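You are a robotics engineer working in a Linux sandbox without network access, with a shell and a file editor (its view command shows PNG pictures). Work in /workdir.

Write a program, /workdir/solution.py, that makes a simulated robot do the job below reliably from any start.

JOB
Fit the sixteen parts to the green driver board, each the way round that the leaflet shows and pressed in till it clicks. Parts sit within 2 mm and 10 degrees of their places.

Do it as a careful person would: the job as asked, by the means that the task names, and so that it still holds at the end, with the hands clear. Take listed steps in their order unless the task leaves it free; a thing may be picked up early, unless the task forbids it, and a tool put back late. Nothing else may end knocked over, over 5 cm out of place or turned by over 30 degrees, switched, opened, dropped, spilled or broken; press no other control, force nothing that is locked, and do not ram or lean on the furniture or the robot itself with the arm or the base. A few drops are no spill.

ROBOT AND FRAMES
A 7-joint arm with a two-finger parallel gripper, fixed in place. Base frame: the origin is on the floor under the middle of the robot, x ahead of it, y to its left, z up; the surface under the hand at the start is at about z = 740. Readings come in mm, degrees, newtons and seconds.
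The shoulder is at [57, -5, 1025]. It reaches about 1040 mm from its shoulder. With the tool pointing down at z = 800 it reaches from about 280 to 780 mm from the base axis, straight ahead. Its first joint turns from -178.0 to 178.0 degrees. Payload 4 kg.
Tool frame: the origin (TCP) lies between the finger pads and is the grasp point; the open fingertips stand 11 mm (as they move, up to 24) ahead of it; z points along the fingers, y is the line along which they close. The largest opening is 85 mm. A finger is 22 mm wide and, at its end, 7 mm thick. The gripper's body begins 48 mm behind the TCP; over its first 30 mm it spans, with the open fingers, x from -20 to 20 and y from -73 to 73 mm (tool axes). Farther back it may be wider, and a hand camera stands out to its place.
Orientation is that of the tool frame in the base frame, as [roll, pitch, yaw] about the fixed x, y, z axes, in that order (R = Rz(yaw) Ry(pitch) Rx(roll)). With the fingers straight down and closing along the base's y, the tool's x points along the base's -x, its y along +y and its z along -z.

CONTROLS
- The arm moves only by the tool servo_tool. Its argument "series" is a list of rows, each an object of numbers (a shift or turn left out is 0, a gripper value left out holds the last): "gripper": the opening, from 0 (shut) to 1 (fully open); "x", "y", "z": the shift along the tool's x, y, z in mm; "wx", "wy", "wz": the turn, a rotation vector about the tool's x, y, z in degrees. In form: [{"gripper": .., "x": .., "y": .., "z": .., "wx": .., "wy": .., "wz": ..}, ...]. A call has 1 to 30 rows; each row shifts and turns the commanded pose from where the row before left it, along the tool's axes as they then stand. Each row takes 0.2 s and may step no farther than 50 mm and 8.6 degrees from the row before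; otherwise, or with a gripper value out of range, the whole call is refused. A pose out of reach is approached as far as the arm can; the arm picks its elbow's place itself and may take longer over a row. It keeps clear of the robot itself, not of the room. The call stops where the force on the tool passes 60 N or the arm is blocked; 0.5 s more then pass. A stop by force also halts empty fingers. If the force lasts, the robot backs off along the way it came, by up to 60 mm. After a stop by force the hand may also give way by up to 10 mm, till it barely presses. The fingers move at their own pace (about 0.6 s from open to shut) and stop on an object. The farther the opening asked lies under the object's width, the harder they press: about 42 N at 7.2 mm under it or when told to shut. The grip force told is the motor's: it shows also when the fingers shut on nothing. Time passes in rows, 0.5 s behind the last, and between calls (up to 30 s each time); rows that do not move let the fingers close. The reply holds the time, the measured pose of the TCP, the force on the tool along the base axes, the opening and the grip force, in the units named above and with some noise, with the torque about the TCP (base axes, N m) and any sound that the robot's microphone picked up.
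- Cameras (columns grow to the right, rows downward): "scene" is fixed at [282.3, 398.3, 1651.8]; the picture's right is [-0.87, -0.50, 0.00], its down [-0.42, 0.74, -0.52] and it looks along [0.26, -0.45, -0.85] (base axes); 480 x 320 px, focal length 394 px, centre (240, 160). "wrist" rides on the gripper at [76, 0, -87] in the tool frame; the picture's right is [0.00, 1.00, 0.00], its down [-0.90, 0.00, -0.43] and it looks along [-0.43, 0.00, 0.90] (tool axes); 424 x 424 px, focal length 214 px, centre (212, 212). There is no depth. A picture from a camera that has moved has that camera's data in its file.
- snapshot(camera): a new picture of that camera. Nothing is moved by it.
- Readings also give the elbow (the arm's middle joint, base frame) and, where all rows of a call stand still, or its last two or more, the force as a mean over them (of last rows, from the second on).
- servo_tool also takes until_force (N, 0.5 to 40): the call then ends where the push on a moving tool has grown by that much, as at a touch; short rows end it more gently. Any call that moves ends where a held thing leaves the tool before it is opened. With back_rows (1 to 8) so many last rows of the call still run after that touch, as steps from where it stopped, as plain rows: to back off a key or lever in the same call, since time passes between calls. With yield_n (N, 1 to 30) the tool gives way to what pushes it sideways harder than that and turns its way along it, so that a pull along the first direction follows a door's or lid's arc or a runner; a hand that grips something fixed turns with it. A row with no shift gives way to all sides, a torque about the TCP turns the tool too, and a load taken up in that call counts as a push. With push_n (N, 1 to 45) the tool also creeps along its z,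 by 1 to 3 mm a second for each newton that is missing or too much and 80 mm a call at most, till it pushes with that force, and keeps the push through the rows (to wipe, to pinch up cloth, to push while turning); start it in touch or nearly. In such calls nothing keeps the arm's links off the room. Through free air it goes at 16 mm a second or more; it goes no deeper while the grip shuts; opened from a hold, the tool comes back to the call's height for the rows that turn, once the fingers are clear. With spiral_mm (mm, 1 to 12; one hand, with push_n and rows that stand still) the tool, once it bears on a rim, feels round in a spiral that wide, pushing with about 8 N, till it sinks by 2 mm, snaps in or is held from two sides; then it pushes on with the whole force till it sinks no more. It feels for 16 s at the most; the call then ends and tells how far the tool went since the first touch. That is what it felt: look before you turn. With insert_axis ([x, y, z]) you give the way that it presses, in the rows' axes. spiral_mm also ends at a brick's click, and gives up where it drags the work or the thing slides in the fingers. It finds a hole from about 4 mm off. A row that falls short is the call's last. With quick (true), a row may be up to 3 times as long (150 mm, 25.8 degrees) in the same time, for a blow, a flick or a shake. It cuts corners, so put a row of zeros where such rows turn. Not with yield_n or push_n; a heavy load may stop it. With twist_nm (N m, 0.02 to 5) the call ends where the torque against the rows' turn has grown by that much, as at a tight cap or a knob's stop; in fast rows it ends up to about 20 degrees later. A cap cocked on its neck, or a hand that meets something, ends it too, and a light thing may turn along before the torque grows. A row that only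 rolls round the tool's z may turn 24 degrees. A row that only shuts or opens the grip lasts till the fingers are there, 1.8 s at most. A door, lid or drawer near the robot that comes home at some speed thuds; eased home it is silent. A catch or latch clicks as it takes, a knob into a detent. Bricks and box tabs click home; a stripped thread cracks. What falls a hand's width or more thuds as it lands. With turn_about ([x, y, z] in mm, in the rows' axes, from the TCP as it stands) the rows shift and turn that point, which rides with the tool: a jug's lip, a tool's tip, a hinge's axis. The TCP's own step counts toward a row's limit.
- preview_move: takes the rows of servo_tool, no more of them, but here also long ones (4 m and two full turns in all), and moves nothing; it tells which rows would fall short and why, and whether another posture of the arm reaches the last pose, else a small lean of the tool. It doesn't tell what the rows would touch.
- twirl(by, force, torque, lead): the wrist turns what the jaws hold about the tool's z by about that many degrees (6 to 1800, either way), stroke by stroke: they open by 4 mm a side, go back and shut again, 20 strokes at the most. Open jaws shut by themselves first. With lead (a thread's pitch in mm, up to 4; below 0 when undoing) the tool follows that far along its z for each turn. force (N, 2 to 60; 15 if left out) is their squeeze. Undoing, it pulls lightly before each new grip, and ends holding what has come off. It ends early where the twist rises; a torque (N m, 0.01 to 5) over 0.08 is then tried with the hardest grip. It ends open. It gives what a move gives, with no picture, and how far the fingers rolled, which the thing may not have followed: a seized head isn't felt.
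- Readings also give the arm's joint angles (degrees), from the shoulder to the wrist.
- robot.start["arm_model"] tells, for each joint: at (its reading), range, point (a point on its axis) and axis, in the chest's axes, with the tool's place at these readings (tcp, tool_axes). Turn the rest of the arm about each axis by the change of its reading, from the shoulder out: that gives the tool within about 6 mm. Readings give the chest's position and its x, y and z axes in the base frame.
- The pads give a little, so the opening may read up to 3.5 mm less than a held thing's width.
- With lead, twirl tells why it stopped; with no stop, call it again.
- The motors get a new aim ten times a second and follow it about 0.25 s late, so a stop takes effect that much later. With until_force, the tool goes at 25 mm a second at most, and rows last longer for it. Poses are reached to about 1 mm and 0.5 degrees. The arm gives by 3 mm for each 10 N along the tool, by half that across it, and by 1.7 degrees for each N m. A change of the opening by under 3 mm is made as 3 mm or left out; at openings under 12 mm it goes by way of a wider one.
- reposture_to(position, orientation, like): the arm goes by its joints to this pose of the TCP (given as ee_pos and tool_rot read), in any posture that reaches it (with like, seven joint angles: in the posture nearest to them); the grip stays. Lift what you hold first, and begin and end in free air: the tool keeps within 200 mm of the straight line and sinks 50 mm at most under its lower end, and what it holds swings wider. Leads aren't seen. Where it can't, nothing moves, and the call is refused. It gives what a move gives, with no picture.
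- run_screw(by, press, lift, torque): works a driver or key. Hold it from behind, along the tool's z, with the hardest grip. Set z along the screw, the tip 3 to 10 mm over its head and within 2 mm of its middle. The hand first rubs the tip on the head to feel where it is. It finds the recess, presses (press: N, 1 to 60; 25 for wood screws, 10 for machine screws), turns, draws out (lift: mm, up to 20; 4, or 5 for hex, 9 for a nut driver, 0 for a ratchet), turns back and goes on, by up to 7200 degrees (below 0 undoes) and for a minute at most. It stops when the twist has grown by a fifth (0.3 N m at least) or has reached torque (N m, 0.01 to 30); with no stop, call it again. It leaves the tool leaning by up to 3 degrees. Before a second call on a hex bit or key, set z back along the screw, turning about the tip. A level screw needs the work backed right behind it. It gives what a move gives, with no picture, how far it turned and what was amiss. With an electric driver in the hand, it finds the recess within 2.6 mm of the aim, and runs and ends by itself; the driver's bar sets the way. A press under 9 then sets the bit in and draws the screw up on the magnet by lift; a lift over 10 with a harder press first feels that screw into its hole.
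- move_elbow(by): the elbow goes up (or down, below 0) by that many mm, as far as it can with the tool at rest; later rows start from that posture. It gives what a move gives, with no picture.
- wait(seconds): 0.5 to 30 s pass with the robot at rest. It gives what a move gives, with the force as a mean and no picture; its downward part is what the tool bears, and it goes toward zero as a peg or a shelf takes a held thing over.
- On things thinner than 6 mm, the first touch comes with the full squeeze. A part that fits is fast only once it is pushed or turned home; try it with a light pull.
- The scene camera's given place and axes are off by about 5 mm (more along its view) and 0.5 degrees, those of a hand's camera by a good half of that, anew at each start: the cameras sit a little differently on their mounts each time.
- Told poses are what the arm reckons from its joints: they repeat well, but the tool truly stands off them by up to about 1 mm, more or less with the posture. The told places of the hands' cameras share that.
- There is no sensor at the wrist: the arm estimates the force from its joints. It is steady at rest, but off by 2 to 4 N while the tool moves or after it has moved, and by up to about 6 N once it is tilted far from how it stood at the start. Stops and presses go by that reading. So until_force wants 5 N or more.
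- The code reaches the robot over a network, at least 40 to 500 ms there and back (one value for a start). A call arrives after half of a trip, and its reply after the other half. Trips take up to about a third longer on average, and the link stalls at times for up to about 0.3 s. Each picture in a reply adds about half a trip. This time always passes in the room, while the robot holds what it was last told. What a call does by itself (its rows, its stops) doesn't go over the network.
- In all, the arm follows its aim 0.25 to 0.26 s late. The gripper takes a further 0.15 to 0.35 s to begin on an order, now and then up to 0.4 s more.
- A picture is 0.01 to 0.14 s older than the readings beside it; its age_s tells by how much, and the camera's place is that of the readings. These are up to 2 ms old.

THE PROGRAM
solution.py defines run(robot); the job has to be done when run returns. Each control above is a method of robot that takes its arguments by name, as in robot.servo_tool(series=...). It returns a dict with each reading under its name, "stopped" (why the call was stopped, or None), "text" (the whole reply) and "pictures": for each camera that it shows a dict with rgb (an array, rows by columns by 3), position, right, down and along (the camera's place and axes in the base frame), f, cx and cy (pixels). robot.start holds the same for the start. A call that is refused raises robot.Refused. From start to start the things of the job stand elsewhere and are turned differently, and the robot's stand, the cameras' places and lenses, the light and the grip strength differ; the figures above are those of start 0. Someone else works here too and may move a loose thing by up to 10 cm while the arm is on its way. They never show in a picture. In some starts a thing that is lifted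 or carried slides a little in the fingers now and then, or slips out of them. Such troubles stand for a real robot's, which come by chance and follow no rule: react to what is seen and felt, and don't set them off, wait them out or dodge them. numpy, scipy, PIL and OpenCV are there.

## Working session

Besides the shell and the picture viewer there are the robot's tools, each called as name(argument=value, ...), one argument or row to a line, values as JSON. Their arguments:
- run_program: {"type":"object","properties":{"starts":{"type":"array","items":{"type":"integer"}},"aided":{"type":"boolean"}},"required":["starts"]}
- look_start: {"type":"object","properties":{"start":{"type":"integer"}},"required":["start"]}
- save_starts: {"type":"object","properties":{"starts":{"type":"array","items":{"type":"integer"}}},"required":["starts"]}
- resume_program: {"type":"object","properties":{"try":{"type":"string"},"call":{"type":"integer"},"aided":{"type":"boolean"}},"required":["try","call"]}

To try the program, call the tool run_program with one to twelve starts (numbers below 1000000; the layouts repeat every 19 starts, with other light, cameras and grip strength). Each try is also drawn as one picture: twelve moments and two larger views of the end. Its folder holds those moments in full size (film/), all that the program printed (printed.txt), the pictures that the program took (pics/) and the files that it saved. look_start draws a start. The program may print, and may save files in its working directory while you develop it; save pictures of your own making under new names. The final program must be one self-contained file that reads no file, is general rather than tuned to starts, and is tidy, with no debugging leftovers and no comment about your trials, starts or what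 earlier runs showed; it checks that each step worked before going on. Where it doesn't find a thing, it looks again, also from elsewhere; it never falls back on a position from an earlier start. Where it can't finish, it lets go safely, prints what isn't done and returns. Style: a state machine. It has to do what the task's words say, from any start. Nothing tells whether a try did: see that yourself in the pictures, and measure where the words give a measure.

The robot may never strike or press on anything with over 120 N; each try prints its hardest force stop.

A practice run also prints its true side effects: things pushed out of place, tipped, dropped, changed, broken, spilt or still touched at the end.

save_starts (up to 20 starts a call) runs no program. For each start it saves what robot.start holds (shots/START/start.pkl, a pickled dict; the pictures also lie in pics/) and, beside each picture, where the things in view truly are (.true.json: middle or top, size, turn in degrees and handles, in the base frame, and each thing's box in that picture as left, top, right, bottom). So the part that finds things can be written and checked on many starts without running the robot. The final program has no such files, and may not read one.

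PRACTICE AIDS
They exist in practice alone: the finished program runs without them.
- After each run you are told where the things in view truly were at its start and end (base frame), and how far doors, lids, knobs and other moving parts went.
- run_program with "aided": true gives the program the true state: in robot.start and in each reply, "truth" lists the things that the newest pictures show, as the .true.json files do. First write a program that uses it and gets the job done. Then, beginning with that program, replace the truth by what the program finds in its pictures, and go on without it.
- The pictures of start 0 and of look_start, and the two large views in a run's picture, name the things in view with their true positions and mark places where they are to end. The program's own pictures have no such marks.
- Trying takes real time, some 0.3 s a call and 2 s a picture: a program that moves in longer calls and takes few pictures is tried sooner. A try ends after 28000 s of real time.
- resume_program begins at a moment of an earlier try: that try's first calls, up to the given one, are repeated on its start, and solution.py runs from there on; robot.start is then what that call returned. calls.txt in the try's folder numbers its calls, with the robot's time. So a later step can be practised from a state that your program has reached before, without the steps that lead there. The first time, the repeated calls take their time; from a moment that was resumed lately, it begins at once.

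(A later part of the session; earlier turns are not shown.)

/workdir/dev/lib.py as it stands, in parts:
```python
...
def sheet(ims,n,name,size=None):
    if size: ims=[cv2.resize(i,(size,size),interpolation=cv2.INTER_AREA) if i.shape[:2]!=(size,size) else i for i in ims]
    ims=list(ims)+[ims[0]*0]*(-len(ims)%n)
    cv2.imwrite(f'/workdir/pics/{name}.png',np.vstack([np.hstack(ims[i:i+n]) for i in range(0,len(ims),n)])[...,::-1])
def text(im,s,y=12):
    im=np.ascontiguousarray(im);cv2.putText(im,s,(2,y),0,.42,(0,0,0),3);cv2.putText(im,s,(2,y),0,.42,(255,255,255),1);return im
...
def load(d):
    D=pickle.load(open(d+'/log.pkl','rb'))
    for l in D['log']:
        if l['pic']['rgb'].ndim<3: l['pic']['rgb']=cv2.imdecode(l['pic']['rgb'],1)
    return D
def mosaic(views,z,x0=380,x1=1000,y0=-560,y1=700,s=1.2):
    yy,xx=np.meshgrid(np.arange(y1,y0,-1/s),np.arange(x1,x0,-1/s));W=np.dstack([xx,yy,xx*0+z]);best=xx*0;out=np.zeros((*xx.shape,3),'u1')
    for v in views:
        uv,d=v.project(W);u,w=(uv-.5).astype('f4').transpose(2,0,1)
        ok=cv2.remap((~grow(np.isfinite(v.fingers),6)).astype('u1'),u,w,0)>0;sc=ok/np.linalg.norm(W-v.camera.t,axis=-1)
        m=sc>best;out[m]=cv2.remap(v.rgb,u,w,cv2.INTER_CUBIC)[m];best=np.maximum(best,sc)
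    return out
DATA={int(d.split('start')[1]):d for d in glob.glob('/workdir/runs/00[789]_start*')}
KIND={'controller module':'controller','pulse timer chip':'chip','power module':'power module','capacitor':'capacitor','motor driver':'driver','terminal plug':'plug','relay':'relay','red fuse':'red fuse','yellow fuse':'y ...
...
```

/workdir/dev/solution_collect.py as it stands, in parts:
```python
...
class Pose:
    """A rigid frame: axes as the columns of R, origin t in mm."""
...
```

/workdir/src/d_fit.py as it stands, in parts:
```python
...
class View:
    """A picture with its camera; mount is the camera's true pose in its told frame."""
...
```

```bash
cd /workdir && cat src/e_board.py src/g_arm.py dev/lib.py dev/xa.py
```

```text
# --------------------------------------------------------------------------- finding the board

TABLE, TRAY, FOAM, BOARD_TOP = 740.0, 749.0, 755.0, 773.0
CELL = 4.0
FIELD = np.stack(np.meshgrid(np.arange(240, 1040, CELL), np.arange(-680, 800, CELL), indexing="ij"), -1)


def tones(rgb):
    """Log brightness and the two log colour ratios (red and blue against green)."""
    logs = np.log(np.asarray(rgb, "f4") + 14)
    return np.stack([logs.mean(-1), logs[..., 0] - logs[..., 1], logs[..., 2] - logs[..., 1]], -1)


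def sample(image, uv):
    return cv2.remap(image, (uv - 0.5).astype("f4"), None, cv2.INTER_LINEAR)


def from_above(views, z, test):
    """For each cell of the field at height z, the share of the views in which its colour passes the test."""
    votes = weights = 1e-3
    for view in views:
        uv, depth = view.project(np.dstack([FIELD, np.full(FIELD.shape[:2], z)]))
        clear = (~grow(np.isfinite(view.fingers), 6)).astype("f4")
        weight = sample(clear, uv) * (depth > 50) * (200 / np.maximum(depth, 50)) ** 2
        votes = votes + weight * sample(test(tones(blur(view.rgb, 1))).astype("f4"), uv)
        weights = weights + weight
    return (votes / (weights + 0.02)).astype("f4")


def best_match(image, boxes, yaws, reach):
    """Where a pattern of weighted rectangles (weight, x, y, half x, half y) fits the field best: place, yaw, score."""
    steps = np.arange(-(reach // CELL), reach // CELL + 1) * CELL
    grid = np.stack(np.meshgrid(steps, steps, indexing="ij"), -1)
    best = (None, None, -math.inf)
    for yaw in yaws:
        local, pattern = grid @ turn(yaw * Z)[:2, :2], 0
        for weight, *box in boxes:
            pattern = pattern + weight * np.clip((box[2:] - np.abs(local - box[:2])) / CELL + 0.5, 0, 1).prod(-1)
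        scores = cv2.filter2D(image, -1, pattern.astype("f4"), borderType=cv2.BORDER_CONSTANT) / np.maximum(pattern, 0).sum()
        cell = np.unravel_index(scores.argmax(), scores.shape)
        if scores[cell] > best[2]:
            best = (FIELD[cell], yaw, scores[cell])
    return best


def is_green(tone):
    return (tone[..., 1] < -0.15) & (tone[..., 2] < -0.1)


def spot_board(views):
    """The rough pose of the board, from its green with the sockets as holes in it; None if it is not in the views."""
    green = from_above(views, BOARD_TOP - 5, is_green)
    boxes = [(2, 0, 0, 108, 70), (-1, 0, 0, 122, 84)]
    boxes += [(-3, *s.mouth.t[:2], *s.shape.hi[:2]) for s in SOCKETS if s.kind != "plug"]
    _, yaw, _ = best_match(green, boxes, range(0, 360, 6), 150)
    place, yaw, score = best_match(green, boxes, yaw + np.arange(-4, 5), 150)
    return Pose(turn(yaw * Z), (*place, BOARD_TOP)) if score > 0.3 else None


def sockets_in_view(view, board):
    """The sockets whose middles the view shows, the nearest first."""
    uv, depth = view.project(board @ np.array([s.mouth.t for s in SOCKETS]))
    inside = ((uv > 0) & (uv < view.size)).all(1)
    return [SOCKETS[i] for i in np.argsort(depth) if inside[i] and view.fingers[int(uv[i, 1]), int(uv[i, 0])] > depth[i]]


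def outline_equations(view, board, socket, fitted, others, reach=14):
    """Normal equations of a socket's twist from where its outline matches a hole in the green, within reach pixels."""
    pose = board @ socket.mouth
    bodies = [(socket.shape, pose)] + ([(SHAPES[socket.kind], board @ fitted[socket])] if socket in fitted else [])
    window = socket.shape.window(view, pose, 2 * reach)
    if window is None or socket.kind == "plug":
        return None
    crop = np.s_[window[1]:window[3], window[0]:window[2]]
    body = np.any([shape.draw(view, at, window)[0] >= 0 for shape, at in bodies], 0)
    clear = ~grow(np.isfinite(view.nearest(others, window)), 3)
    if (body & clear).sum() < 0.6 * body.sum() or not body.any():
        return None
    holes = np.where(is_green(tones(blur(view.rgb[crop], 0.8))), -1, 1) * clear
    pattern = 2.0 * body - grow(body, 4)
    scores = cv2.matchTemplate(np.pad(holes, reach).astype("f4"), pattern.astype("f4"), cv2.TM_CCORR)
    scores = blur(scores, 1.2)
    offset = np.array(np.unravel_index(scores.argmax(), scores.shape))[::-1] - reach
    uv, depth = view.project(pose.t)
    xy = (uv - view.centre) / view.f
    slopes = np.hstack([(view.camera.R[:, :2] - np.outer(view.camera.R[:, 2], xy)).T * view.f / depth, np.zeros((2, 3))])
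    return slopes, offset


def fit_board(views, board, softs, fitted={}, others=(), calibrate=False, limit=10):
    """Refines the board's pose and, if asked, the camera's mount. Gives the pose, the mount and the mean misfit.

    Each entry of softs is one step: a blur for a fit of the sockets' faces, or None for a match of their outlines.
    fitted maps a socket to the pose of its part on the board, and others are the shapes and poses of things in the way.
    """
    mount, misfits = views[0].mount, [1.0]
    for soft in softs:
        prior = np.diag([0.05] * 3 + [300.0] * 3 + ([0.05] * 3 + [1e4] * 3) * calibrate)
        bodies = [(SHAPES[s.kind], board @ pose) for s, pose in fitted.items()] + list(others)
        matrix, vector, misfits, rows, offsets = prior.copy(), np.zeros(len(prior)), [1.0], [], []
        for view in views:
            sockets = sorted(sockets_in_view(view, board), key=lambda s: s in fitted)
            for socket in sockets[:limit] if soft else sockets:
                pose = board @ socket.mouth
                chain = lever(board.t, pose.t)
                if calibrate:
                    chain = np.hstack([chain, -lever(view.camera.t, pose.t) @ np.kron(np.eye(2), view.told.R)])
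                if soft is None:
                    if match := outline_equations(view, board, socket, fitted, others):
                        rows.append(match[0] @ chain)
                        offsets.append(match[1])
                elif patch := patch_of(view, socket.shape, pose, bodies, soft, stiffness=2 + 4 * soft ** 2):
                    a, b = patch.equations()
                    matrix += chain.T @ a @ chain
                    vector += chain.T @ b
                    misfits.append(patch.misfit)
        step = np.linalg.solve(matrix, vector)
        for scale in (8, 4, 2, 1.5, 1.5) if rows else ():
            weights = 1 / (1 + ((offsets - np.array(rows) @ step) ** 2).sum(1) / scale ** 2)
            step = np.linalg.solve(prior + np.einsum("n,nij,nik->jk", weights, rows, rows), np.einsum("n,nij,ni->j", weights, rows, offsets))
        board = board.nudged(step[:6])
        if calibrate:
            mount = mount.nudged(step[6:])
            for view in views:
                view.remount(mount)
    return board, mount, float(np.median(misfits))


# --------------------------------------------------------------------------- the arm

UPPER_ARM, FOREARM, HAND = 421.0, 314.4, 309.5
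SHOULDER = np.array([60.0, 0.0, 1025.0])
LIMITS = np.array([175, 126, 175, 145, 175, 117, 175.0])
SWIVELS = np.array([0, 10, -10, 20, -20, 32, -32, 45, -45.0])


def signed_angle(a, b, axis):
    return np.degrees(np.arctan2((np.cross(a, b) * axis).sum(-1), (a * b).sum(-1)))


def posture(tool):
    """Joint angles that reach this pose and how awkward they are, or (None, inf) if there are none."""
    wrist = tool.t - HAND * tool.R[:, 2]
    span = np.linalg.norm(wrist - SHOULDER)
    if not 290 < span < 726:
        return None, math.inf
    line = (wrist - SHOULDER) / span
    up = unit(Z - line * line[2])
    along = (UPPER_ARM ** 2 - FOREARM ** 2 + span ** 2) / (2 * span)
    swivel = np.radians(SWIVELS)[:, None]
    upper = line * along + math.sqrt(UPPER_ARM ** 2 - along ** 2) * (np.cos(swivel) * up + np.sin(swivel) * np.cross(up, line))
    upper, fore = upper / UPPER_ARM, (line * span - upper) / FOREARM
    hand = tool.R[:, 2]
    shoulder_axis, elbow_axis, wrist_axis = np.cross(Z, upper), np.cross(upper, fore), np.cross(fore, hand)
    joints = np.c_[np.degrees(np.arctan2(upper[:, 1], upper[:, 0])), np.degrees(np.arccos(upper[:, 2])),
                   signed_angle(shoulder_axis, elbow_axis, -upper), np.degrees(np.arccos((upper * fore).sum(1))),
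                   signed_angle(elbow_axis, wrist_axis, -fore), np.degrees(np.arccos(np.clip(fore @ hand, -1, 1))),
                   signed_angle(wrist_axis, -tool.R[:, 1], -hand)]
    flipped = joints.copy()
    flipped[:, [4, 6]] -= 180 * np.sign(joints[:, [4, 6]])
    flipped[:, 5] *= -1
    joints = np.vstack([joints, flipped])
    room = LIMITS - np.abs(joints)
    cost = (np.tile(SWIVELS / 32, 2) ** 2 + (np.maximum(25 - room, 0) ** 2).sum(1) / 15 ** 2 + (joints[:, 4] / 110) ** 4
            + (np.maximum(30 - np.abs(joints[:, 5]), 0) / 12) ** 2 + (np.maximum(15 - joints[:, 1], 0) / 10) ** 2
            + (max(span - 690, 0) / 25) ** 2)
    cost[room.min(1) < 5] = math.inf
    best = cost.argmin()
    return (joints[best], cost[best]) if np.isfinite(cost[best]) else (None, math.inf)


def pointing_down(yaw, lean=0.0, bearing=0.0):
    """Tool axes: fingers down and the camera on the side of yaw, then the fingers leant towards bearing."""
    return turn(lean * (turn(bearing * Z) @ -Y)) @ turn(yaw * Z) @ np.diag([1.0, -1.0, -1.0])


def bearing_of(point):
    return math.degrees(math.atan2(point[1], point[0] - SHOULDER[0]))


import glob,os,pickle,json,sys,time
os.environ.setdefault('OPENBLAS_NUM_THREADS','1')
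for _f in sorted(glob.glob('/workdir/src/*.py')): exec(compile(open(_f).read(),_f,'exec'))
def overlay(view,shape,pose,half=36,scale=4,col=(255,255,0),rot=False):
    uv,_=view.project(pose@shape.middle);l,t=(uv-half).astype(int)
    pad=cv2.copyMakeBorder(view.rgb,200,200,200,200,0);l=int(np.clip(l,-190,540));t=int(np.clip(t,-190,540))
    im=cv2.resize((255*(pad[t+200:t+200+2*half,l+200:l+200+2*half]/255.)**.8).astype('u1'),None,fx=scale,fy=scale,interpolation=cv2.INTER_CUBIC)
    class V:pass
    v=View.__new__(View);v.camera=view.camera;v.f=view.f*scale;v.centre=(view.centre-(l,t))*scale
    lab,_=shape.draw(v,pose,(0,0,im.shape[1],im.shape[0]))
    rnd=np.array([s.form=='round' for s in shape.solids]+[False])[lab//FACES]&(lab%FACES>1);lab=np.where(rnd,lab//FACES*FACES+2,lab)
    pins=np.array([bool(s.pins) for s in shape.solids]+[False])[lab//FACES];lab=np.where(pins,lab//FACES*FACES,lab)
    e=(lab!=np.roll(lab,1,0))|(lab!=np.roll(lab,1,1));im[e]=(im[e]*.5+np.array(col)*.5).astype('u1')
    return im[::-1,::-1] if rot else im
def sheet(ims,n,name,size=None):
    if size: ims=[cv2.resize(i,(size,size),interpolation=cv2.INTER_AREA) if i.shape[:2]!=(size,size) else i for i in ims]
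    ims=list(ims)+[ims[0]*0]*(-len(ims)%n)
    cv2.imwrite(f'/workdir/pics/{name}.png',np.vstack([np.hstack(ims[i:i+n]) for i in range(0,len(ims),n)])[...,::-1])
def text(im,s,y=12):
    im=np.ascontiguousarray(im);cv2.putText(im,s,(2,y),0,.42,(0,0,0),3);cv2.putText(im,s,(2,y),0,.42,(255,255,255),1);return im
np.set_printoptions(precision=2,suppress=True,linewidth=170)
def load(d):
    D=pickle.load(open(d+'/log.pkl','rb'))
    for l in D['log']:
        if l['pic']['rgb'].ndim<3: l['pic']['rgb']=cv2.imdecode(l['pic']['rgb'],1)
    return D
def mosaic(views,z,x0=380,x1=1000,y0=-560,y1=700,s=1.2):
    yy,xx=np.meshgrid(np.arange(y1,y0,-1/s),np.arange(x1,x0,-1/s));W=np.dstack([xx,yy,xx*0+z]);best=xx*0;out=np.zeros((*xx.shape,3),'u1')
    for v in views:
        uv,d=v.project(W);u,w=(uv-.5).astype('f4').transpose(2,0,1)
        ok=cv2.remap((~grow(np.isfinite(v.fingers),6)).astype('u1'),u,w,0)>0;sc=ok/np.linalg.norm(W-v.camera.t,axis=-1)
        m=sc>best;out[m]=cv2.remap(v.rgb,u,w,cv2.INTER_CUBIC)[m];best=np.maximum(best,sc)
    return out
DATA={int(d.split('start')[1]):d for d in glob.glob('/workdir/runs/00[789]_start*')}
KIND={'controller module':'controller','pulse timer chip':'chip','power module':'power module','capacitor':'capacitor','motor driver':'driver','terminal plug':'plug','relay':'relay','red fuse':'red fuse','yellow fuse':'yellow fuse'}
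def pmap(f,xs):
    import multiprocessing as mp
    with mp.get_context('fork').Pool(2) as p: return p.map(f,xs,1)
def pk(p): return (p.R,p.t)
LOG=open('x.txt','w')
def say(*a): print(*a,file=LOG,flush=True)
np.set_printoptions(precision=1,suppress=True,linewidth=170)
def gval(gap): return float(np.interp(gap,[0,5.9,10.1,16.8,26.1,37.8,50.7,67.9,84.6],[0,.06,.12,.2,.3,.45,.6,.8,1]))
class A:
    def __init__(s,r): s.r=r;s.last=r.start;s.log=[];s.aim=s.meas()
    def meas(s): return Pose(Rotation.from_euler('xyz',s.last['tool_rot'],degrees=True).as_matrix(),s.last['ee_pos'])
    def rep(s,tag):
        l=s.last;m=s.meas();extra={k:v for k,v in l.items() if k not in('t','ee_pos','tool_rot','force','moment','finger_gap','grasp_force','joint angles','elbow','chest position','chest axes','stopped','text','pictures','truth',"joints allow a turn about the tool's z of",'arm_model','mean force')}
        say(' ',tag,'t%.1f'%l['t'],m.t,'off',m.t-s.aim.t,round(m.angle_to(s.aim),1),'F',np.array(l['force']),'gap',l['finger_gap'],l['grasp_force'],l['stopped'] or '',extra or '')
    def repost(s,p):
        j,c=posture(p)
        try: s.last=s.r.reposture_to(position=p.t.tolist(),orientation=Rotation.from_matrix(p.R).as_euler('xyz',degrees=True).tolist(),like=j.tolist())
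        except s.r.Refused as e: say('REFUSED',e,p.t,j);return False
        s.aim=p
        if s.last['stopped']: s.rep('STOP repost');s.sync()
        return not s.last['stopped']
    def line(s,p,step=45,still=0,grip=None,**kw):
        w=turn_of(s.aim.R.T@p.R);d=p.t-s.aim.t;n=max(1,int(math.ceil(max(np.linalg.norm(d)/step,np.linalg.norm(w)/8))));rows=[];R=s.aim.R
        for k in range(n):
            rows.append(dict(zip(('x','y','z','wx','wy','wz'),np.r_[R.T@d/n,w/n].tolist())));R=R@turn(w/n)
        if grip is not None: rows[0]['gripper']=gval(grip)
        s.last=s.r.servo_tool(series=rows+[{'x':0.}]*still,**kw);s.aim=p
        if s.last['stopped']: s.rep('STOP line');s.sync()
        return not s.last['stopped']
    def sync(s): s.aim=s.meas()
    def grip(s,gap): s.last=s.r.servo_tool(series=[{'gripper':gval(gap)}])
    def hold(s,n=3,**kw): s.last=s.r.servo_tool(series=[{'x':0.}]*n,**kw)
    def snap(s,tag,cam='wrist'):
        o=s.r.snapshot(camera=cam);s.log.append(dict(tag=tag,pic={**o['pictures'][cam],'rgb':cv2.imencode('.png',o['pictures'][cam]['rgb'])[1]},gap=s.last['finger_gap'],truth=o.get('truth')));return o
    def save(s):
        import pickle;pickle.dump(dict(log=s.log,truth=s.r.start.get('truth')),open('log.pkl','wb'))
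NAMES={'controller module':'ctrl','pulse timer chip':'chip','power module':'power','capacitor':'cap','motor driver':'drv','terminal plug':'plug','relay':'relay','red fuse':'fuse','yellow fuse':'fuseY'}
SOCKS=dict(ctrl=[(-81,44)],chip=[(-25,44)],power=[(33,44)],cap=[(85,46)],fuse=[(67,14)],fuseY=[(95,14)],drv=[(x,-10) for x in(-89,-49,-9,31)],plug=[(x,-54) for x in(-89,-49,-9,31)],relay=[(81,-18),(81,-54)])
MID=dict(ctrl=(-1.1,0),plug=(0,-1.1))
def upright(t):
    k=NAMES[t['name']];R=turn(Z*t['yaw']);return Pose(R,np.r_[t['centre'][:2],t['foot_top_z'][0]]-R@np.r_[MID.get(k,(0,0)),0])
def brief(t): return (t['name'][:9],t['centre'],t['yaw'],t['tilt'],t['foot_top_z'])
```

```bash
cd /workdir && cat dev/b4.py dev/b5.py dev/x3.py dev/e5.py dev/dims.py; ls runs start0 start0/pics pics | head -120
```

```text
from dims import *
C=pickle.load(open('dev/cal.pkl','rb'))
def pads(p,gap,s):
    g=gap/2+p['in'];tip=pad_tip(gap)+p['tip']
    return Shape([Solid('black',p['w'],(s*g,s*(g+p['r'])),(tip-p['l'],tip)),Solid('grey',p['w'],(s*(g+p['r']),s*(g+p['t'])),(tip-p['l'],tip))])
def links(gap):
    tip,g=pad_tip(gap),gap/2
    return Shape(pair(lambda s:[Solid('black',8,(s*(g+7.6),s*(g+15)),(tip-45,tip-5)),Solid('black',20,(s*(g+4),s*(g+30)),(tip-55,tip-35))]))
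p={'in':0,'tip':0,'w':11,'r':1.3,'t':7.4,'l':37.5}
def f(s):
    D=load(DATA[s]);b,m=(Pose(*p) for p in C[s]);m0=m;T=[t for t in D['truth'] if t['name']=='driver board'][0]
    L=[l for l in D['log'] if l['tag'] in('board','survey')][-8:];vs=[View(l['pic'],None,m) for l in L];gap=np.mean([l['gap'] for l in L])
    for soft in (2.5,2.5,1.5,1.5,1,.7,.7,.7):
        H=np.diag([.05]*3+[1e9]*3);g=np.zeros(6);mis=[]
        for v in vs:
            for sd in (1,-1):
                q=patch_of(v,pads(p,gap,sd),v.tool,[(links(gap),v.tool)],soft,stiffness=2+4*soft**2)
                ch=-lever(v.camera.t,v.tool.t)@np.kron(np.eye(2),v.told.R);a,bb=q.equations();H+=ch.T@a@ch;g+=ch.T@bb;mis.append(q.misfit)
        m=m.nudged(np.linalg.solve(H,g))
        for v in vs:v.remount(m)
    bv=[View(l['pic'],gap,m) for l in L];b2,_,mb=fit_board(bv,b,(None,1.2,.7,.7));e=(b2@np.array([0,0,-12]))-T['centre']
    print(s,round(gap,2),'d(tool)',CAMERA_IN_TOOL.R@(m.t-m0.t),'old',(b@np.array([0,0,-12]))-T['centre'],'new',e,b2.R.T@e,round(np.mean(mis),3),round(mb,3),flush=True)
    return CAMERA_IN_TOOL.R@(m.t-m0.t),e,b2.R.T@e,overlay(vs[0],pads(p,gap,1),vs[0].tool,half=55,scale=3)
R=pmap(f,sorted(DATA))
for i in range(3):print(np.mean([r[i] for r in R],0),np.std([r[i] for r in R],0))
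sheet([r[3] for r in R[:10]],5,'a')
from dims import *
import dims
C=pickle.load(open('dev/cal.pkl','rb'))
gap=85.2
def pads(p):
    g=gap/2+p['in'];tip=pad_tip(gap)-3
    return Shape(pair(lambda s:[Solid('black',p['w'],(s*g,s*(g+p['r'])),(tip-p['l'],tip)),Solid('grey',p['w'],(s*(g+p['r']),s*(g+p['t'])),(tip-p['l'],tip))]))
def links(gap):
    tip,g=pad_tip(gap),gap/2
    return Shape(pair(lambda s:[Solid('black',8,(s*(g+7.6),s*(g+15)),(tip-45,tip-7)),Solid('black',20,(s*(g+4),s*(g+30)),(tip-55,tip-37))]))
p={'in':0,'w':11,'r':1.3,'t':7.4,'l':34.5};inst=[];tools=[]
for s in sorted(DATA):
    if s in (19,22,24):continue
    D=load(DATA[s]);b,m=(Pose(*p) for p in C[s]);l=D['log'][1+s%2];v=View(l['pic'],None,m);v.fingers=links(gap).draw(v,v.tool,(0,0,424,424))[1]
    q=v.tool
    for soft in (2.5,2.5,1.5,1.5,1,.7):
        a,g=patch_of(v,pads(p),q,soft=soft,stiffness=2+4*soft**2).equations();q=q.nudged(np.linalg.solve(a+np.diag([.05]*3+[1e8]*3),g))
    inst.append([[v],q,None]);tools.append(v.tool)
p,c=fit_dims(pads,p,inst,its=4,fixed=('in',));print(p,c)
E=np.array([np.r_[(t.inv()@i[1]).t,turn_of(t.R.T@i[1].R)] for t,i in zip(tools,inst)]);print(E.mean(0),E.std(0))
sheet([overlay(i[0][0],pads(p),i[1],half=150,scale=3)[200:700] for i in inst[:4]],2,'a')
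def run(robot):
    a=A(robot);truth=robot.start['truth'];B=[t for t in truth if t['name']=='driver board'][0]
    socks={k:list(v) for k,v in SOCKS.items()}
    G=dict(ctrl=(Y,18.2,4.5,(0,0),11.3),chip=(Y,14,4.5,(0,0),10.5),power=(Y,20.4,4.5,(0,0),17),drv=(X,15.4,4.5,(0,0),20.5),plug=(X,15.6,9,(0,-1.1),0),relay=(Y,12.8,14,(0,0),0))
    def near(o,S): return [brief(x) for x in o['truth'] if np.linalg.norm(np.array(x['centre'])-S)<30 or x['name']=='driver board']
    for k in G:
      for t in [t for t in truth if NAMES.get(t['name'])==k and t['tilt']<3][:2]:
        BP=Pose(turn(Z*B['yaw']),np.r_[B['centre'][:2],773])
        P=upright(t);ax,w,h,c,top=G[k];S=BP@Pose(t=(*socks[k].pop(0),-7));say(k,brief(t),'->',S.t)
        opts=[(Pose(np.c_[np.cross(s*ax,-Z),s*ax,-Z]@turn(Y*l),(*c,h+11*abs(math.sin(math.radians(l)))))@Pose(t=(0,0,-pad_tip(w))),l) for s in(1,-1) for l in (0,8,-8,15,-15,22,-22)]
        cost=lambda g:posture((P@g[0]).shifted(Z*50))[1]+posture((S@g[0]).shifted(Z*50))[1]+abs(g[1])
        g=min(opts,key=cost)
        if not np.isfinite(cost(g)):say('unreachable');continue
        say('lean',g[1]);g=g[0]
        if not a.repost((P@g).shifted(Z*50)):continue
        a.grip(w+14);a.line((P@g).shifted(Z*20));a.line(P@g,step=8,still=1);a.grip(0);a.rep('shut')
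        if a.last['finger_gap']<5 or not a.line((P@g).shifted(Z*50),step=20):a.line(a.aim.shifted(Z*40));continue
        o=a.snap('held '+k);say('in hand',[((a.meas()@g.inv()).inv()@np.array(x['centre']),x['tilt']) for x in o['truth'] if np.linalg.norm(np.array(x['centre'])-a.aim.t)<35])
        if not a.repost((S@g).shifted(Z*50)):continue
        a.line((S@g).shifted(Z*12),step=20,still=2);o=a.snap('above '+k);say('in hand',[((a.meas()@g.inv()).inv()@np.array(x['centre']),x['tilt']) for x in o['truth'] if np.linalg.norm(np.array(x['centre'])-a.aim.t)<35 and x['name']!='driver board'])
        a.line((S@g).shifted(Z*8),still=1);t0=a.last['t']
        a.hold(10,push_n=10 if top else 26,spiral_mm=3,insert_axis=(a.aim.R.T@-Z).tolist());a.rep('spiral');say('  depth',(a.meas()@g.inv()).t[2]-S.t[2],'dt',a.last['t']-t0)
        a.sync();a.hold(2);a.rep('after')
        a.grip(w+8);a.sync();a.line(a.aim.shifted(Z*30),step=10,still=1);o=a.snap('after '+k);say(near(o,S.t))
        if top:
            T=Pose(np.c_[np.cross(a.aim.R[:,1],-Z),a.aim.R[:,1],-Z],np.r_[a.aim.t[:2]*0+S.t[:2],S.t[2]+top+24+12]);a.line(T);a.grip(0);a.line(T.shifted(Z*-7),still=1)
            for f in (12,17,22,27,32):
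                a.hold(10,push_n=f);say('  press',f,np.array(a.last['force']),'depth',a.meas().t[2]-24-top-S.t[2],a.last.get('heard'),a.last['stopped'])
                if a.last.get('heard'):break
            a.sync();a.line(a.aim.shifted(Z*40),step=10,still=1);a.rep('up40');a.grip(60);o=a.snap('pressed '+k);say(near(o,S.t))
        B=([x for x in o['truth'] if x['name']=='driver board']+[B])[0]
        a.line(a.aim.shifted(Z*20));a.save()
class A:
    def __init__(s,r): s.r=r;s.last=r.start;s.log=[];s.aim=s.meas()
    def meas(s): return Pose(Rotation.from_euler('xyz',s.last['tool_rot'],degrees=True).as_matrix(),s.last['ee_pos'])
    def repost(s,p):
        j,c=posture(p);t0=s.last['t']
        try: s.last=s.r.reposture_to(position=p.t.tolist(),orientation=Rotation.from_matrix(p.R).as_euler('xyz',degrees=True).tolist(),like=j.tolist())
        except s.r.Refused as e: print('REFUSED',e,p.t,j);return False
        s.aim=p;m=s.meas()
        0 and print('rp',round(s.last['t']-t0,1),np.round(m.t-p.t,1),round(m.angle_to(p),1),np.round(j),np.round(s.last['joint angles']-j),s.last['stopped'] or '');return True
    def line(s,p):
        w=turn_of(s.aim.R.T@p.R);d=p.t-s.aim.t;n=max(1,int(math.ceil(max(np.linalg.norm(d)/45,np.linalg.norm(w)/8))));rows=[];R=s.aim.R
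        for k in range(n):
            rows.append(dict(zip(('x','y','z','wx','wy','wz'),np.r_[R.T@d/n,w/n].tolist())));R=R@turn(w/n)
        s.last=s.r.servo_tool(series=rows);s.aim=p;m=s.meas()
        if np.linalg.norm(m.t-p.t)>8: print('line off',np.round(m.t-p.t,1),s.last['stopped'])
    def snap(s,tag,cam='wrist'):
        o=s.r.snapshot(camera=cam);s.log.append(dict(tag=tag,pic=o['pictures'][cam],gap=s.last['finger_gap']));return o
GP=np.vstack([corners((-11,-58,-30),(11,58,11)),corners((-20,-73,-90),(20,73,-25)),corners((60,-16,-120),(98,16,-85)),corners((-55,-45,-300),(80,45,-120))])
def look_poses(P,n,rng,zs):
    cands=[];b=bearing_of(P)
    for lean in (0,15,30):
        for yaw in np.arange(0,360,30)+rng.uniform(0,30):
            for dip in (0,14):
                R=pointing_down(yaw,lean,b)@turn(Y*-dip)
                ray=(R@CAMERA_IN_TOOL.R)@unit(np.array([0,rng.uniform(-.25,.05),1]))
                if ray[2]>-.6: continue
                low=((GP-CAMERA_IN_TOOL.t)@R.T)[:,2].min();d=(zs-low-P[2])/-ray[2]
                T=Pose(R,P-ray*d-R@CAMERA_IN_TOOL.t);W=T@GP
                if (W[:,0]>825+.55*(W[:,2]-740)).any() or d>230: continue
                j,c=posture(T)
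                if c<3:cands.append((T,ray,d/60+c*.3))
    out=[]
    for k in range(n):
        if not cands:break
        i=min(range(len(cands)),key=lambda i:cands[i][2]+sum(3*math.exp(-(angle_between(cands[i][1],o[1])/40)**2) for o in out));out.append(cands.pop(i))
    return [o[0] for o in out]
def run(robot):
    a=A(robot);rng=np.random.default_rng(int(abs(robot.start['ee_pos'][0])*10));truth=robot.start['truth']
    for x,lean,ys in ((550,0,(-330,-60,210,480)),(650,15,(360,100,-160,-380)),(770,25,(-260,-30,200,430))):
        for y in ys:
            R=pointing_down(0,lean,0);T=Pose(R,np.array([x,y,1000])-R@CAMERA_IN_TOOL.t)
            a.repost(T) if len(a.log)==0 else a.line(T)
            a.snap('survey')
    a.snap('scene','scene')
    best=(0,None)
    for l in a.log[:12]:
        v=View(l['pic'],85);im=blur(v.rgb.astype('f4'),1.5);s=(im[...,1]-im[...,2])/(im[...,1]+20)+.8*(im[...,1]/(im[...,0]+1)).clip(0,.85)+im[...,0]/1500
        s[im[...,0]<im[...,1]]=0
        uv=np.dstack(np.meshgrid(np.arange(424),np.arange(424)))+.5;W=v.on_level(uv,753)
        B=[t for t in truth if t['name']=='driver board'][0];q=(v.on_level(uv,770)-B['centre'])@turn(Z*B['yaw'])
        s[((abs(q[...,0])<112)&(abs(q[...,1])<75))|(W[...,0]>860)|(W[...,0]<420)|(W[...,1]>100)|(W[...,1]<-520)]=0
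        i=np.unravel_index(s.argmax(),s.shape)
        if s[i]>best[0]:best=(s[i],W[i])
    things=[(t['name'],np.array(t['centre'])) for t in truth]+[('yellow fuse',best[1])];print('yellow',best)
    B=np.array(B['centre'])
    for k in range(5):
        R=pointing_down(bearing_of(B)-140+70*k,rng.uniform(5,22),bearing_of(B));ray=(R@CAMERA_IN_TOOL.R)@unit(np.array([0,-.3,1]))
        T=Pose(R,B-ray*(185-25*(k%2))/-ray[2]-R@CAMERA_IN_TOOL.t)
        if posture(T)[0] is not None and (T@GP)[:,2].min()>800 and a.repost(T):a.snap('board')
    things.sort(key=lambda t:t[1][1])
    for k,(name,P) in enumerate(things):
        if name=='driver board':continue
        for T in sorted(look_poses(P,3,rng,803),key=lambda T:posture(T)[0][6]*(-1)**k):
            if (a.aim@GP)[:,2].min()<830:a.line(a.aim.shifted(Z*35))
            U=T.shifted(Z*35);j,c=posture(U)
            if j is None:continue
            if a.repost(U): a.line(T);a.snap((name,tuple(P)))
    for l in a.log: l['pic']={**l['pic'],'rgb':cv2.imencode('.png',l['pic']['rgb'])[1]}
    import pickle;pickle.dump(dict(log=a.log,truth=truth),open('log.pkl','wb'))
from models import *
def refine(views,shape,pose,sched=((2.5,30,3),(1.4,8,3),(.7,1,5)),flat=None,others=()):
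    for soft,st,n in sched:
        for it in range(n):
            H=np.diag([.05]*3+[20.]*3);g=np.zeros(6);c=0;m=1e-9
            if flat is not None:
                e=np.cross(pose.R[:,2],flat);H[3,3]+=1e6;H[4,4]+=1e6;g[3:]+=1e6*e
            for v in views:
                p=patch_of(v,shape,pose,others,soft=soft,stiffness=st)
                if p: a,b=p.equations();H=H+a;g+=b;c+=np.log(1/p.weight).sum();m+=len(p.weight)
            pose=pose.nudged(np.linalg.solve(H,g))
    return pose,c/m
def fit_dims(builder,p,inst,fixed=(),its=4,sig=1.):
    """inst: list of [views,pose,flat]"""
    names=[k for k in p if k!='n' and k not in fixed];p=dict(p);p0=dict(p);n=len(names)
    for it in range(its):
        sh=builder(p);d=.25
        var=[[builder({**p,k:p[k]+s*d}) for s in (1,-1)] for k in names]
        HH=np.eye(n)/sig**2;gg=np.array([p0[k]-p[k] for k in names])/sig**2;back=[];c=0;m=0
        for views,pose,flat in inst:
            H=np.zeros((n+6,n+6));g=np.zeros(n+6);H[:6,:6]=np.diag([.05]*3+[20.]*3)
            if flat is not None: H[3,3]+=1e6;H[4,4]+=1e6;g[3:6]+=1e6*np.cross(pose.R[:,2],flat)
            for v in views:
                q=patch_of(v,sh,pose,soft=.55,fine=3)
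                if not q: continue
                J=[]
                for a,b in var:
                    la,lb=(s.draw(v,pose,q.window,3)[0] for s in (a,b))
                    la,lb=(np.where(np.isin(l,q.faces)|(l<0),l,o) for l,o in ((la,lb),(lb,la)))
                    ds=(q.spread(la)-q.spread(lb))[q.used]/(2*d)
                    J.append(ds@q.colours-ds.sum(1)[:,None]*q.backdrop[q.used])
                J=np.concatenate([q.slopes(),np.stack(J,-1)],-1);W=(J*(q.weight/900)[:,None,None]).reshape(-1,n+6)
                H+=W.T@J.reshape(-1,n+6);g+=W.T@q.error.ravel();c+=np.log(1/q.weight).sum();m+=len(q.weight)
            Hi=np.linalg.inv(H[:6,:6]);HH+=H[6:,6:]-H[6:,:6]@Hi@H[:6,6:];gg+=g[6:]-H[6:,:6]@Hi@g[:6];back.append((Hi,g[:6],H[:6,6:]))
        dx=np.clip(np.linalg.solve(HH,gg)*1.2,-.6,.6)
        for k,x in zip(names,dx):p[k]=round(float(p[k]+x),2)
        for I,(Hi,g,B) in zip(inst,back): I[1]=I[1].nudged(Hi@(g-B@dx))
    return p,c/m
pics:
a.png
b.png
c.png
d.png
m0.png
m1.png
p0.png
p1.png
p2.png

runs:
002_start1
003_start0
004_start0
005_start0
006_start0
007_start22
007_start24
008_start19
008_start20
008_start21
008_start23
008_start25
008_start26
008_start27
008_start28
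008_start29
009_start30
009_start31
009_start32
009_start33
009_start34
009_start35
009_start36
009_start37
010_start0
011_start0
012_start0
012_start1
012_start7
013_start0
013_start7

start0:
pics

start0/pics:
000_scene.json
000_scene.png
000_wrist.json
000_wrist.png
```

View /workdir/start0/pics/000_scene.png

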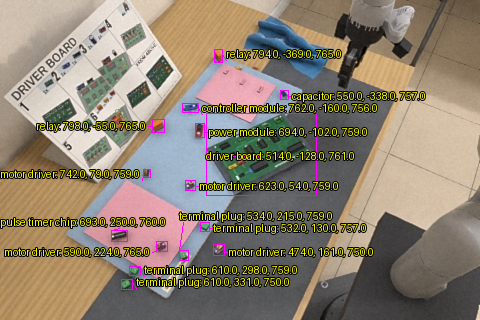

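```bash
cd /workdir && cat > dev/s1.py <<'E'
from lib import *
import collections
st=collections.defaultdict(list)
for s in sorted(DATA):
    D=load(DATA[s])
    if s==19: print(D['truth'][0],D['truth'][1],D['truth'][5])
    for t in D['truth']:
        if t['name'] in KIND: st[KIND[t['name']]].append((t['tilt'],t['foot_top_z'][0],t['centre']))
for k,v in st.items():
    print(k,len(v),sorted(int(a[0]) for a in v))
A=np.array([a[2] for v in st.values() for a in v]);print(np.percentile(A[:,0],[0,5,25,50,75,85,90,95,100]));print(np.percentile(np.hypot(A[:,0]-60,A[:,1]),[0,5,25,50,75,85,90,95,100]))
C=pickle.load(open('dev/cal.pkl','rb'))
D=load(DATA[23]);b,m=(Pose(*p) for p in C[23]);vs=[View(l['pic'],l['gap'],m) for l in D['log'] if l['tag']=='survey']
cv2.imwrite('pics/a.png',mosaic(vs,752,s=1.2).transpose(1,0,2)[...,::-1])
sheet([v.rgb for v in vs[:6]],3,'b')
E
python3 dev/s1.py
```

```text
{'name': 'driver board', 'centre': [514.0, -128.0, 761.0], 'size': [250.0, 160.0, 24.0], 'yaw': 59.0, 'tilt': 0, 'foot_top_z': [749.0, 773.0]} {'name': 'controller module', 'centre': [762.0, -160.0, 756.0], 'size': [46.0, 19.0, 14.0], 'yaw': -137.0, 'tilt': 0, 'foot_top_z': [749.0, 763.0]} {'name': 'motor driver', 'centre': [742.0, 79.0, 759.0], 'size': [16.0, 21.0, 21.0], 'yaw': 28.0, 'tilt': 0, 'foot_top_z': [749.0, 770.0]}
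controller 19 [0, 0, 0, 0, 0, 0, 0, 0, 0, 0, 0, 0, 0, 0, 0, 23, 23, 23, 23]
chip 19 [0, 0, 0, 0, 0, 0, 0, 0, 0, 0, 0, 0, 13, 17, 18, 21, 23, 180, 180]
power module 19 [0, 0, 0, 0, 0, 0, 0, 0, 0, 0, 0, 0, 0, 0, 0, 14, 20, 20, 22]
capacitor 19 [58, 90, 90, 90, 90, 90, 90, 90, 90, 90, 90, 90, 90, 90, 90, 90, 90, 94, 180]
driver 75 [0, 0, 0, 0, 0, 0, 0, 0, 0, 0, 0, 0, 0, 0, 0, 0, 0, 0, 0, 0, 0, 0, 0, 0, 0, 0, 0, 0, 0, 0, 0, 0, 0, 0, 0, 0, 0, 0, 0, 0, 0, 0, 0, 0, 0, 0, 0, 0, 0, 0, 0, 0, 0, 0, 0, 0, 0, 0, 0, 0, 0, 0, 21, 21, 24, 107, 107, 107, 107, 107, 107, 107, 107, 132, 132]
plug 75 [0, 0, 0, 0, 0, 0, 0, 0, 0, 0, 0, 0, 0, 0, 0, 0, 0, 0, 0, 0, 0, 0, 0, 0, 0, 0, 0, 0, 0, 0, 0, 0, 0, 0, 0, 0, 0, 0, 0, 0, 0, 0, 0, 0, 0, 0, 0, 0, 0, 0, 0, 0, 0, 0, 0, 0, 0, 0, 0, 0, 0, 0, 0, 0, 90, 90, 90, 90, 90, 90, 90, 90, 90, 90, 90]
relay 38 [0, 0, 0, 0, 0, 0, 0, 0, 0, 0, 0, 0, 0, 0, 0, 0, 0, 0, 0, 0, 0, 0, 0, 0, 0, 0, 0, 0, 0, 0, 0, 0, 0, 0, 0, 90, 90, 90]
red fuse 19 [71, 80, 86, 87, 87, 87, 87, 87, 87, 87, 87, 87, 87, 87, 87, 87, 87, 87, 134]
yellow fuse 2 [87, 87]
[440.  505.4 573.  644.  749.  778.4 789.  798.  912. ]
[441.83 493.31 585.44 664.15 717.53 740.32 765.93 805.71 880.95]
```

View /workdir/pics/a.png

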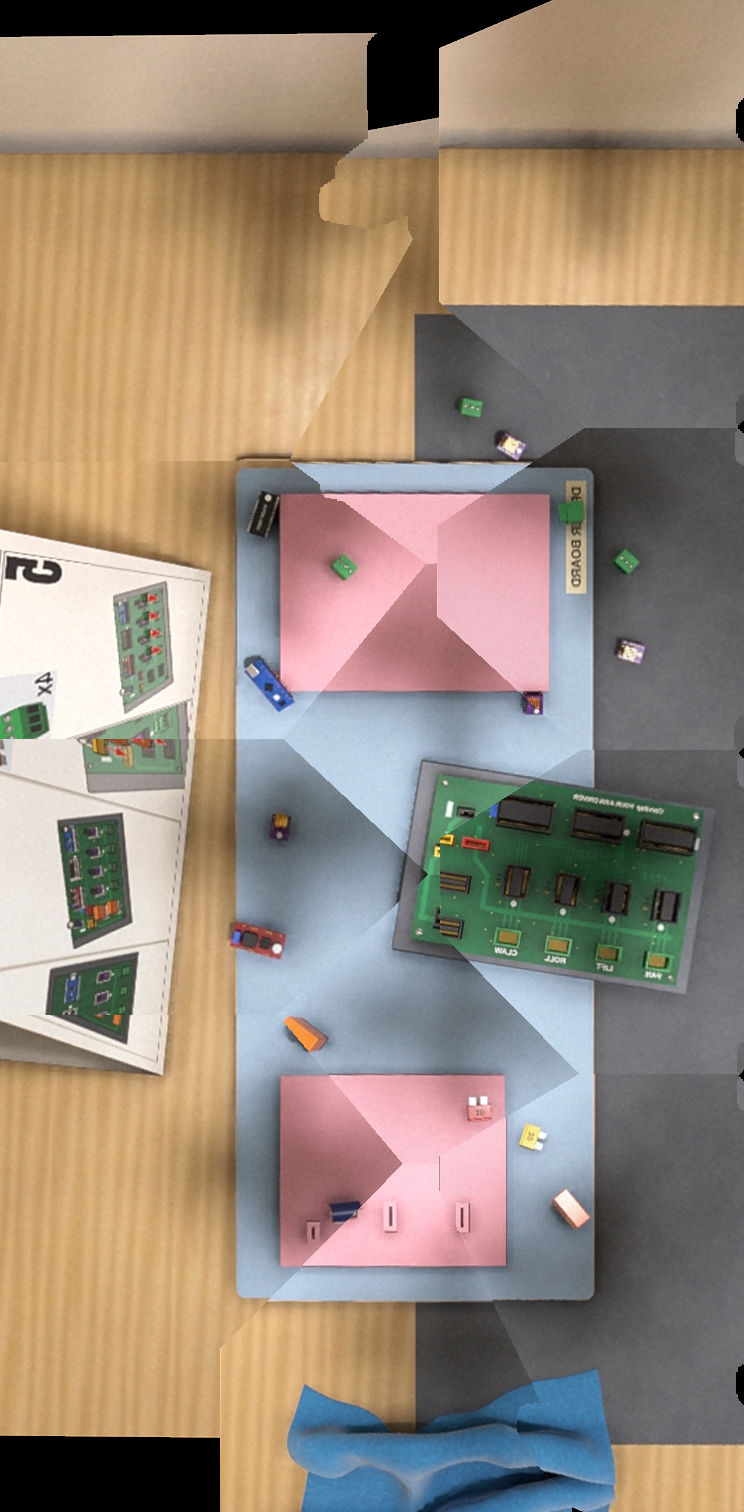

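View /workdir/pics/b.png

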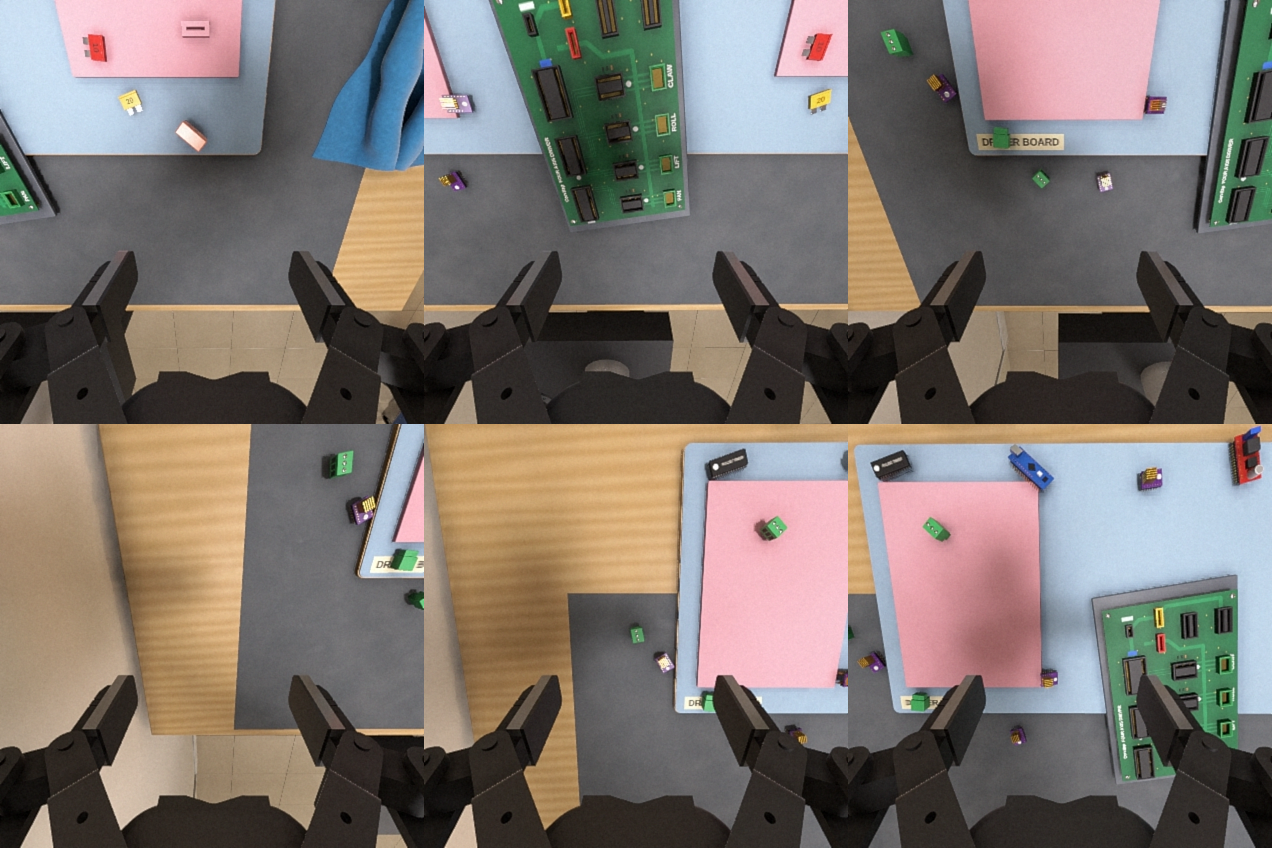

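```bash
cd /workdir && cat > dev/s2.py <<'E'
from lib import *
C=pickle.load(open('dev/cal.pkl','rb'))
ims=[]
for s in (19,22,24,27,30,33,35,36):
    D=load(DATA[s]);b,m=(Pose(*p) for p in C[s]);vs=[View(l['pic'],l['gap'],m) for l in D['log'] if l['tag']=='survey']
    ims.append(text(mosaic(vs,745,x0=330,x1=1030,y0=-660,y1=700,s=.5),str(s)))
sheet(ims,2,'a')
E
python3 dev/s2.py
```

```text
(no output)
```

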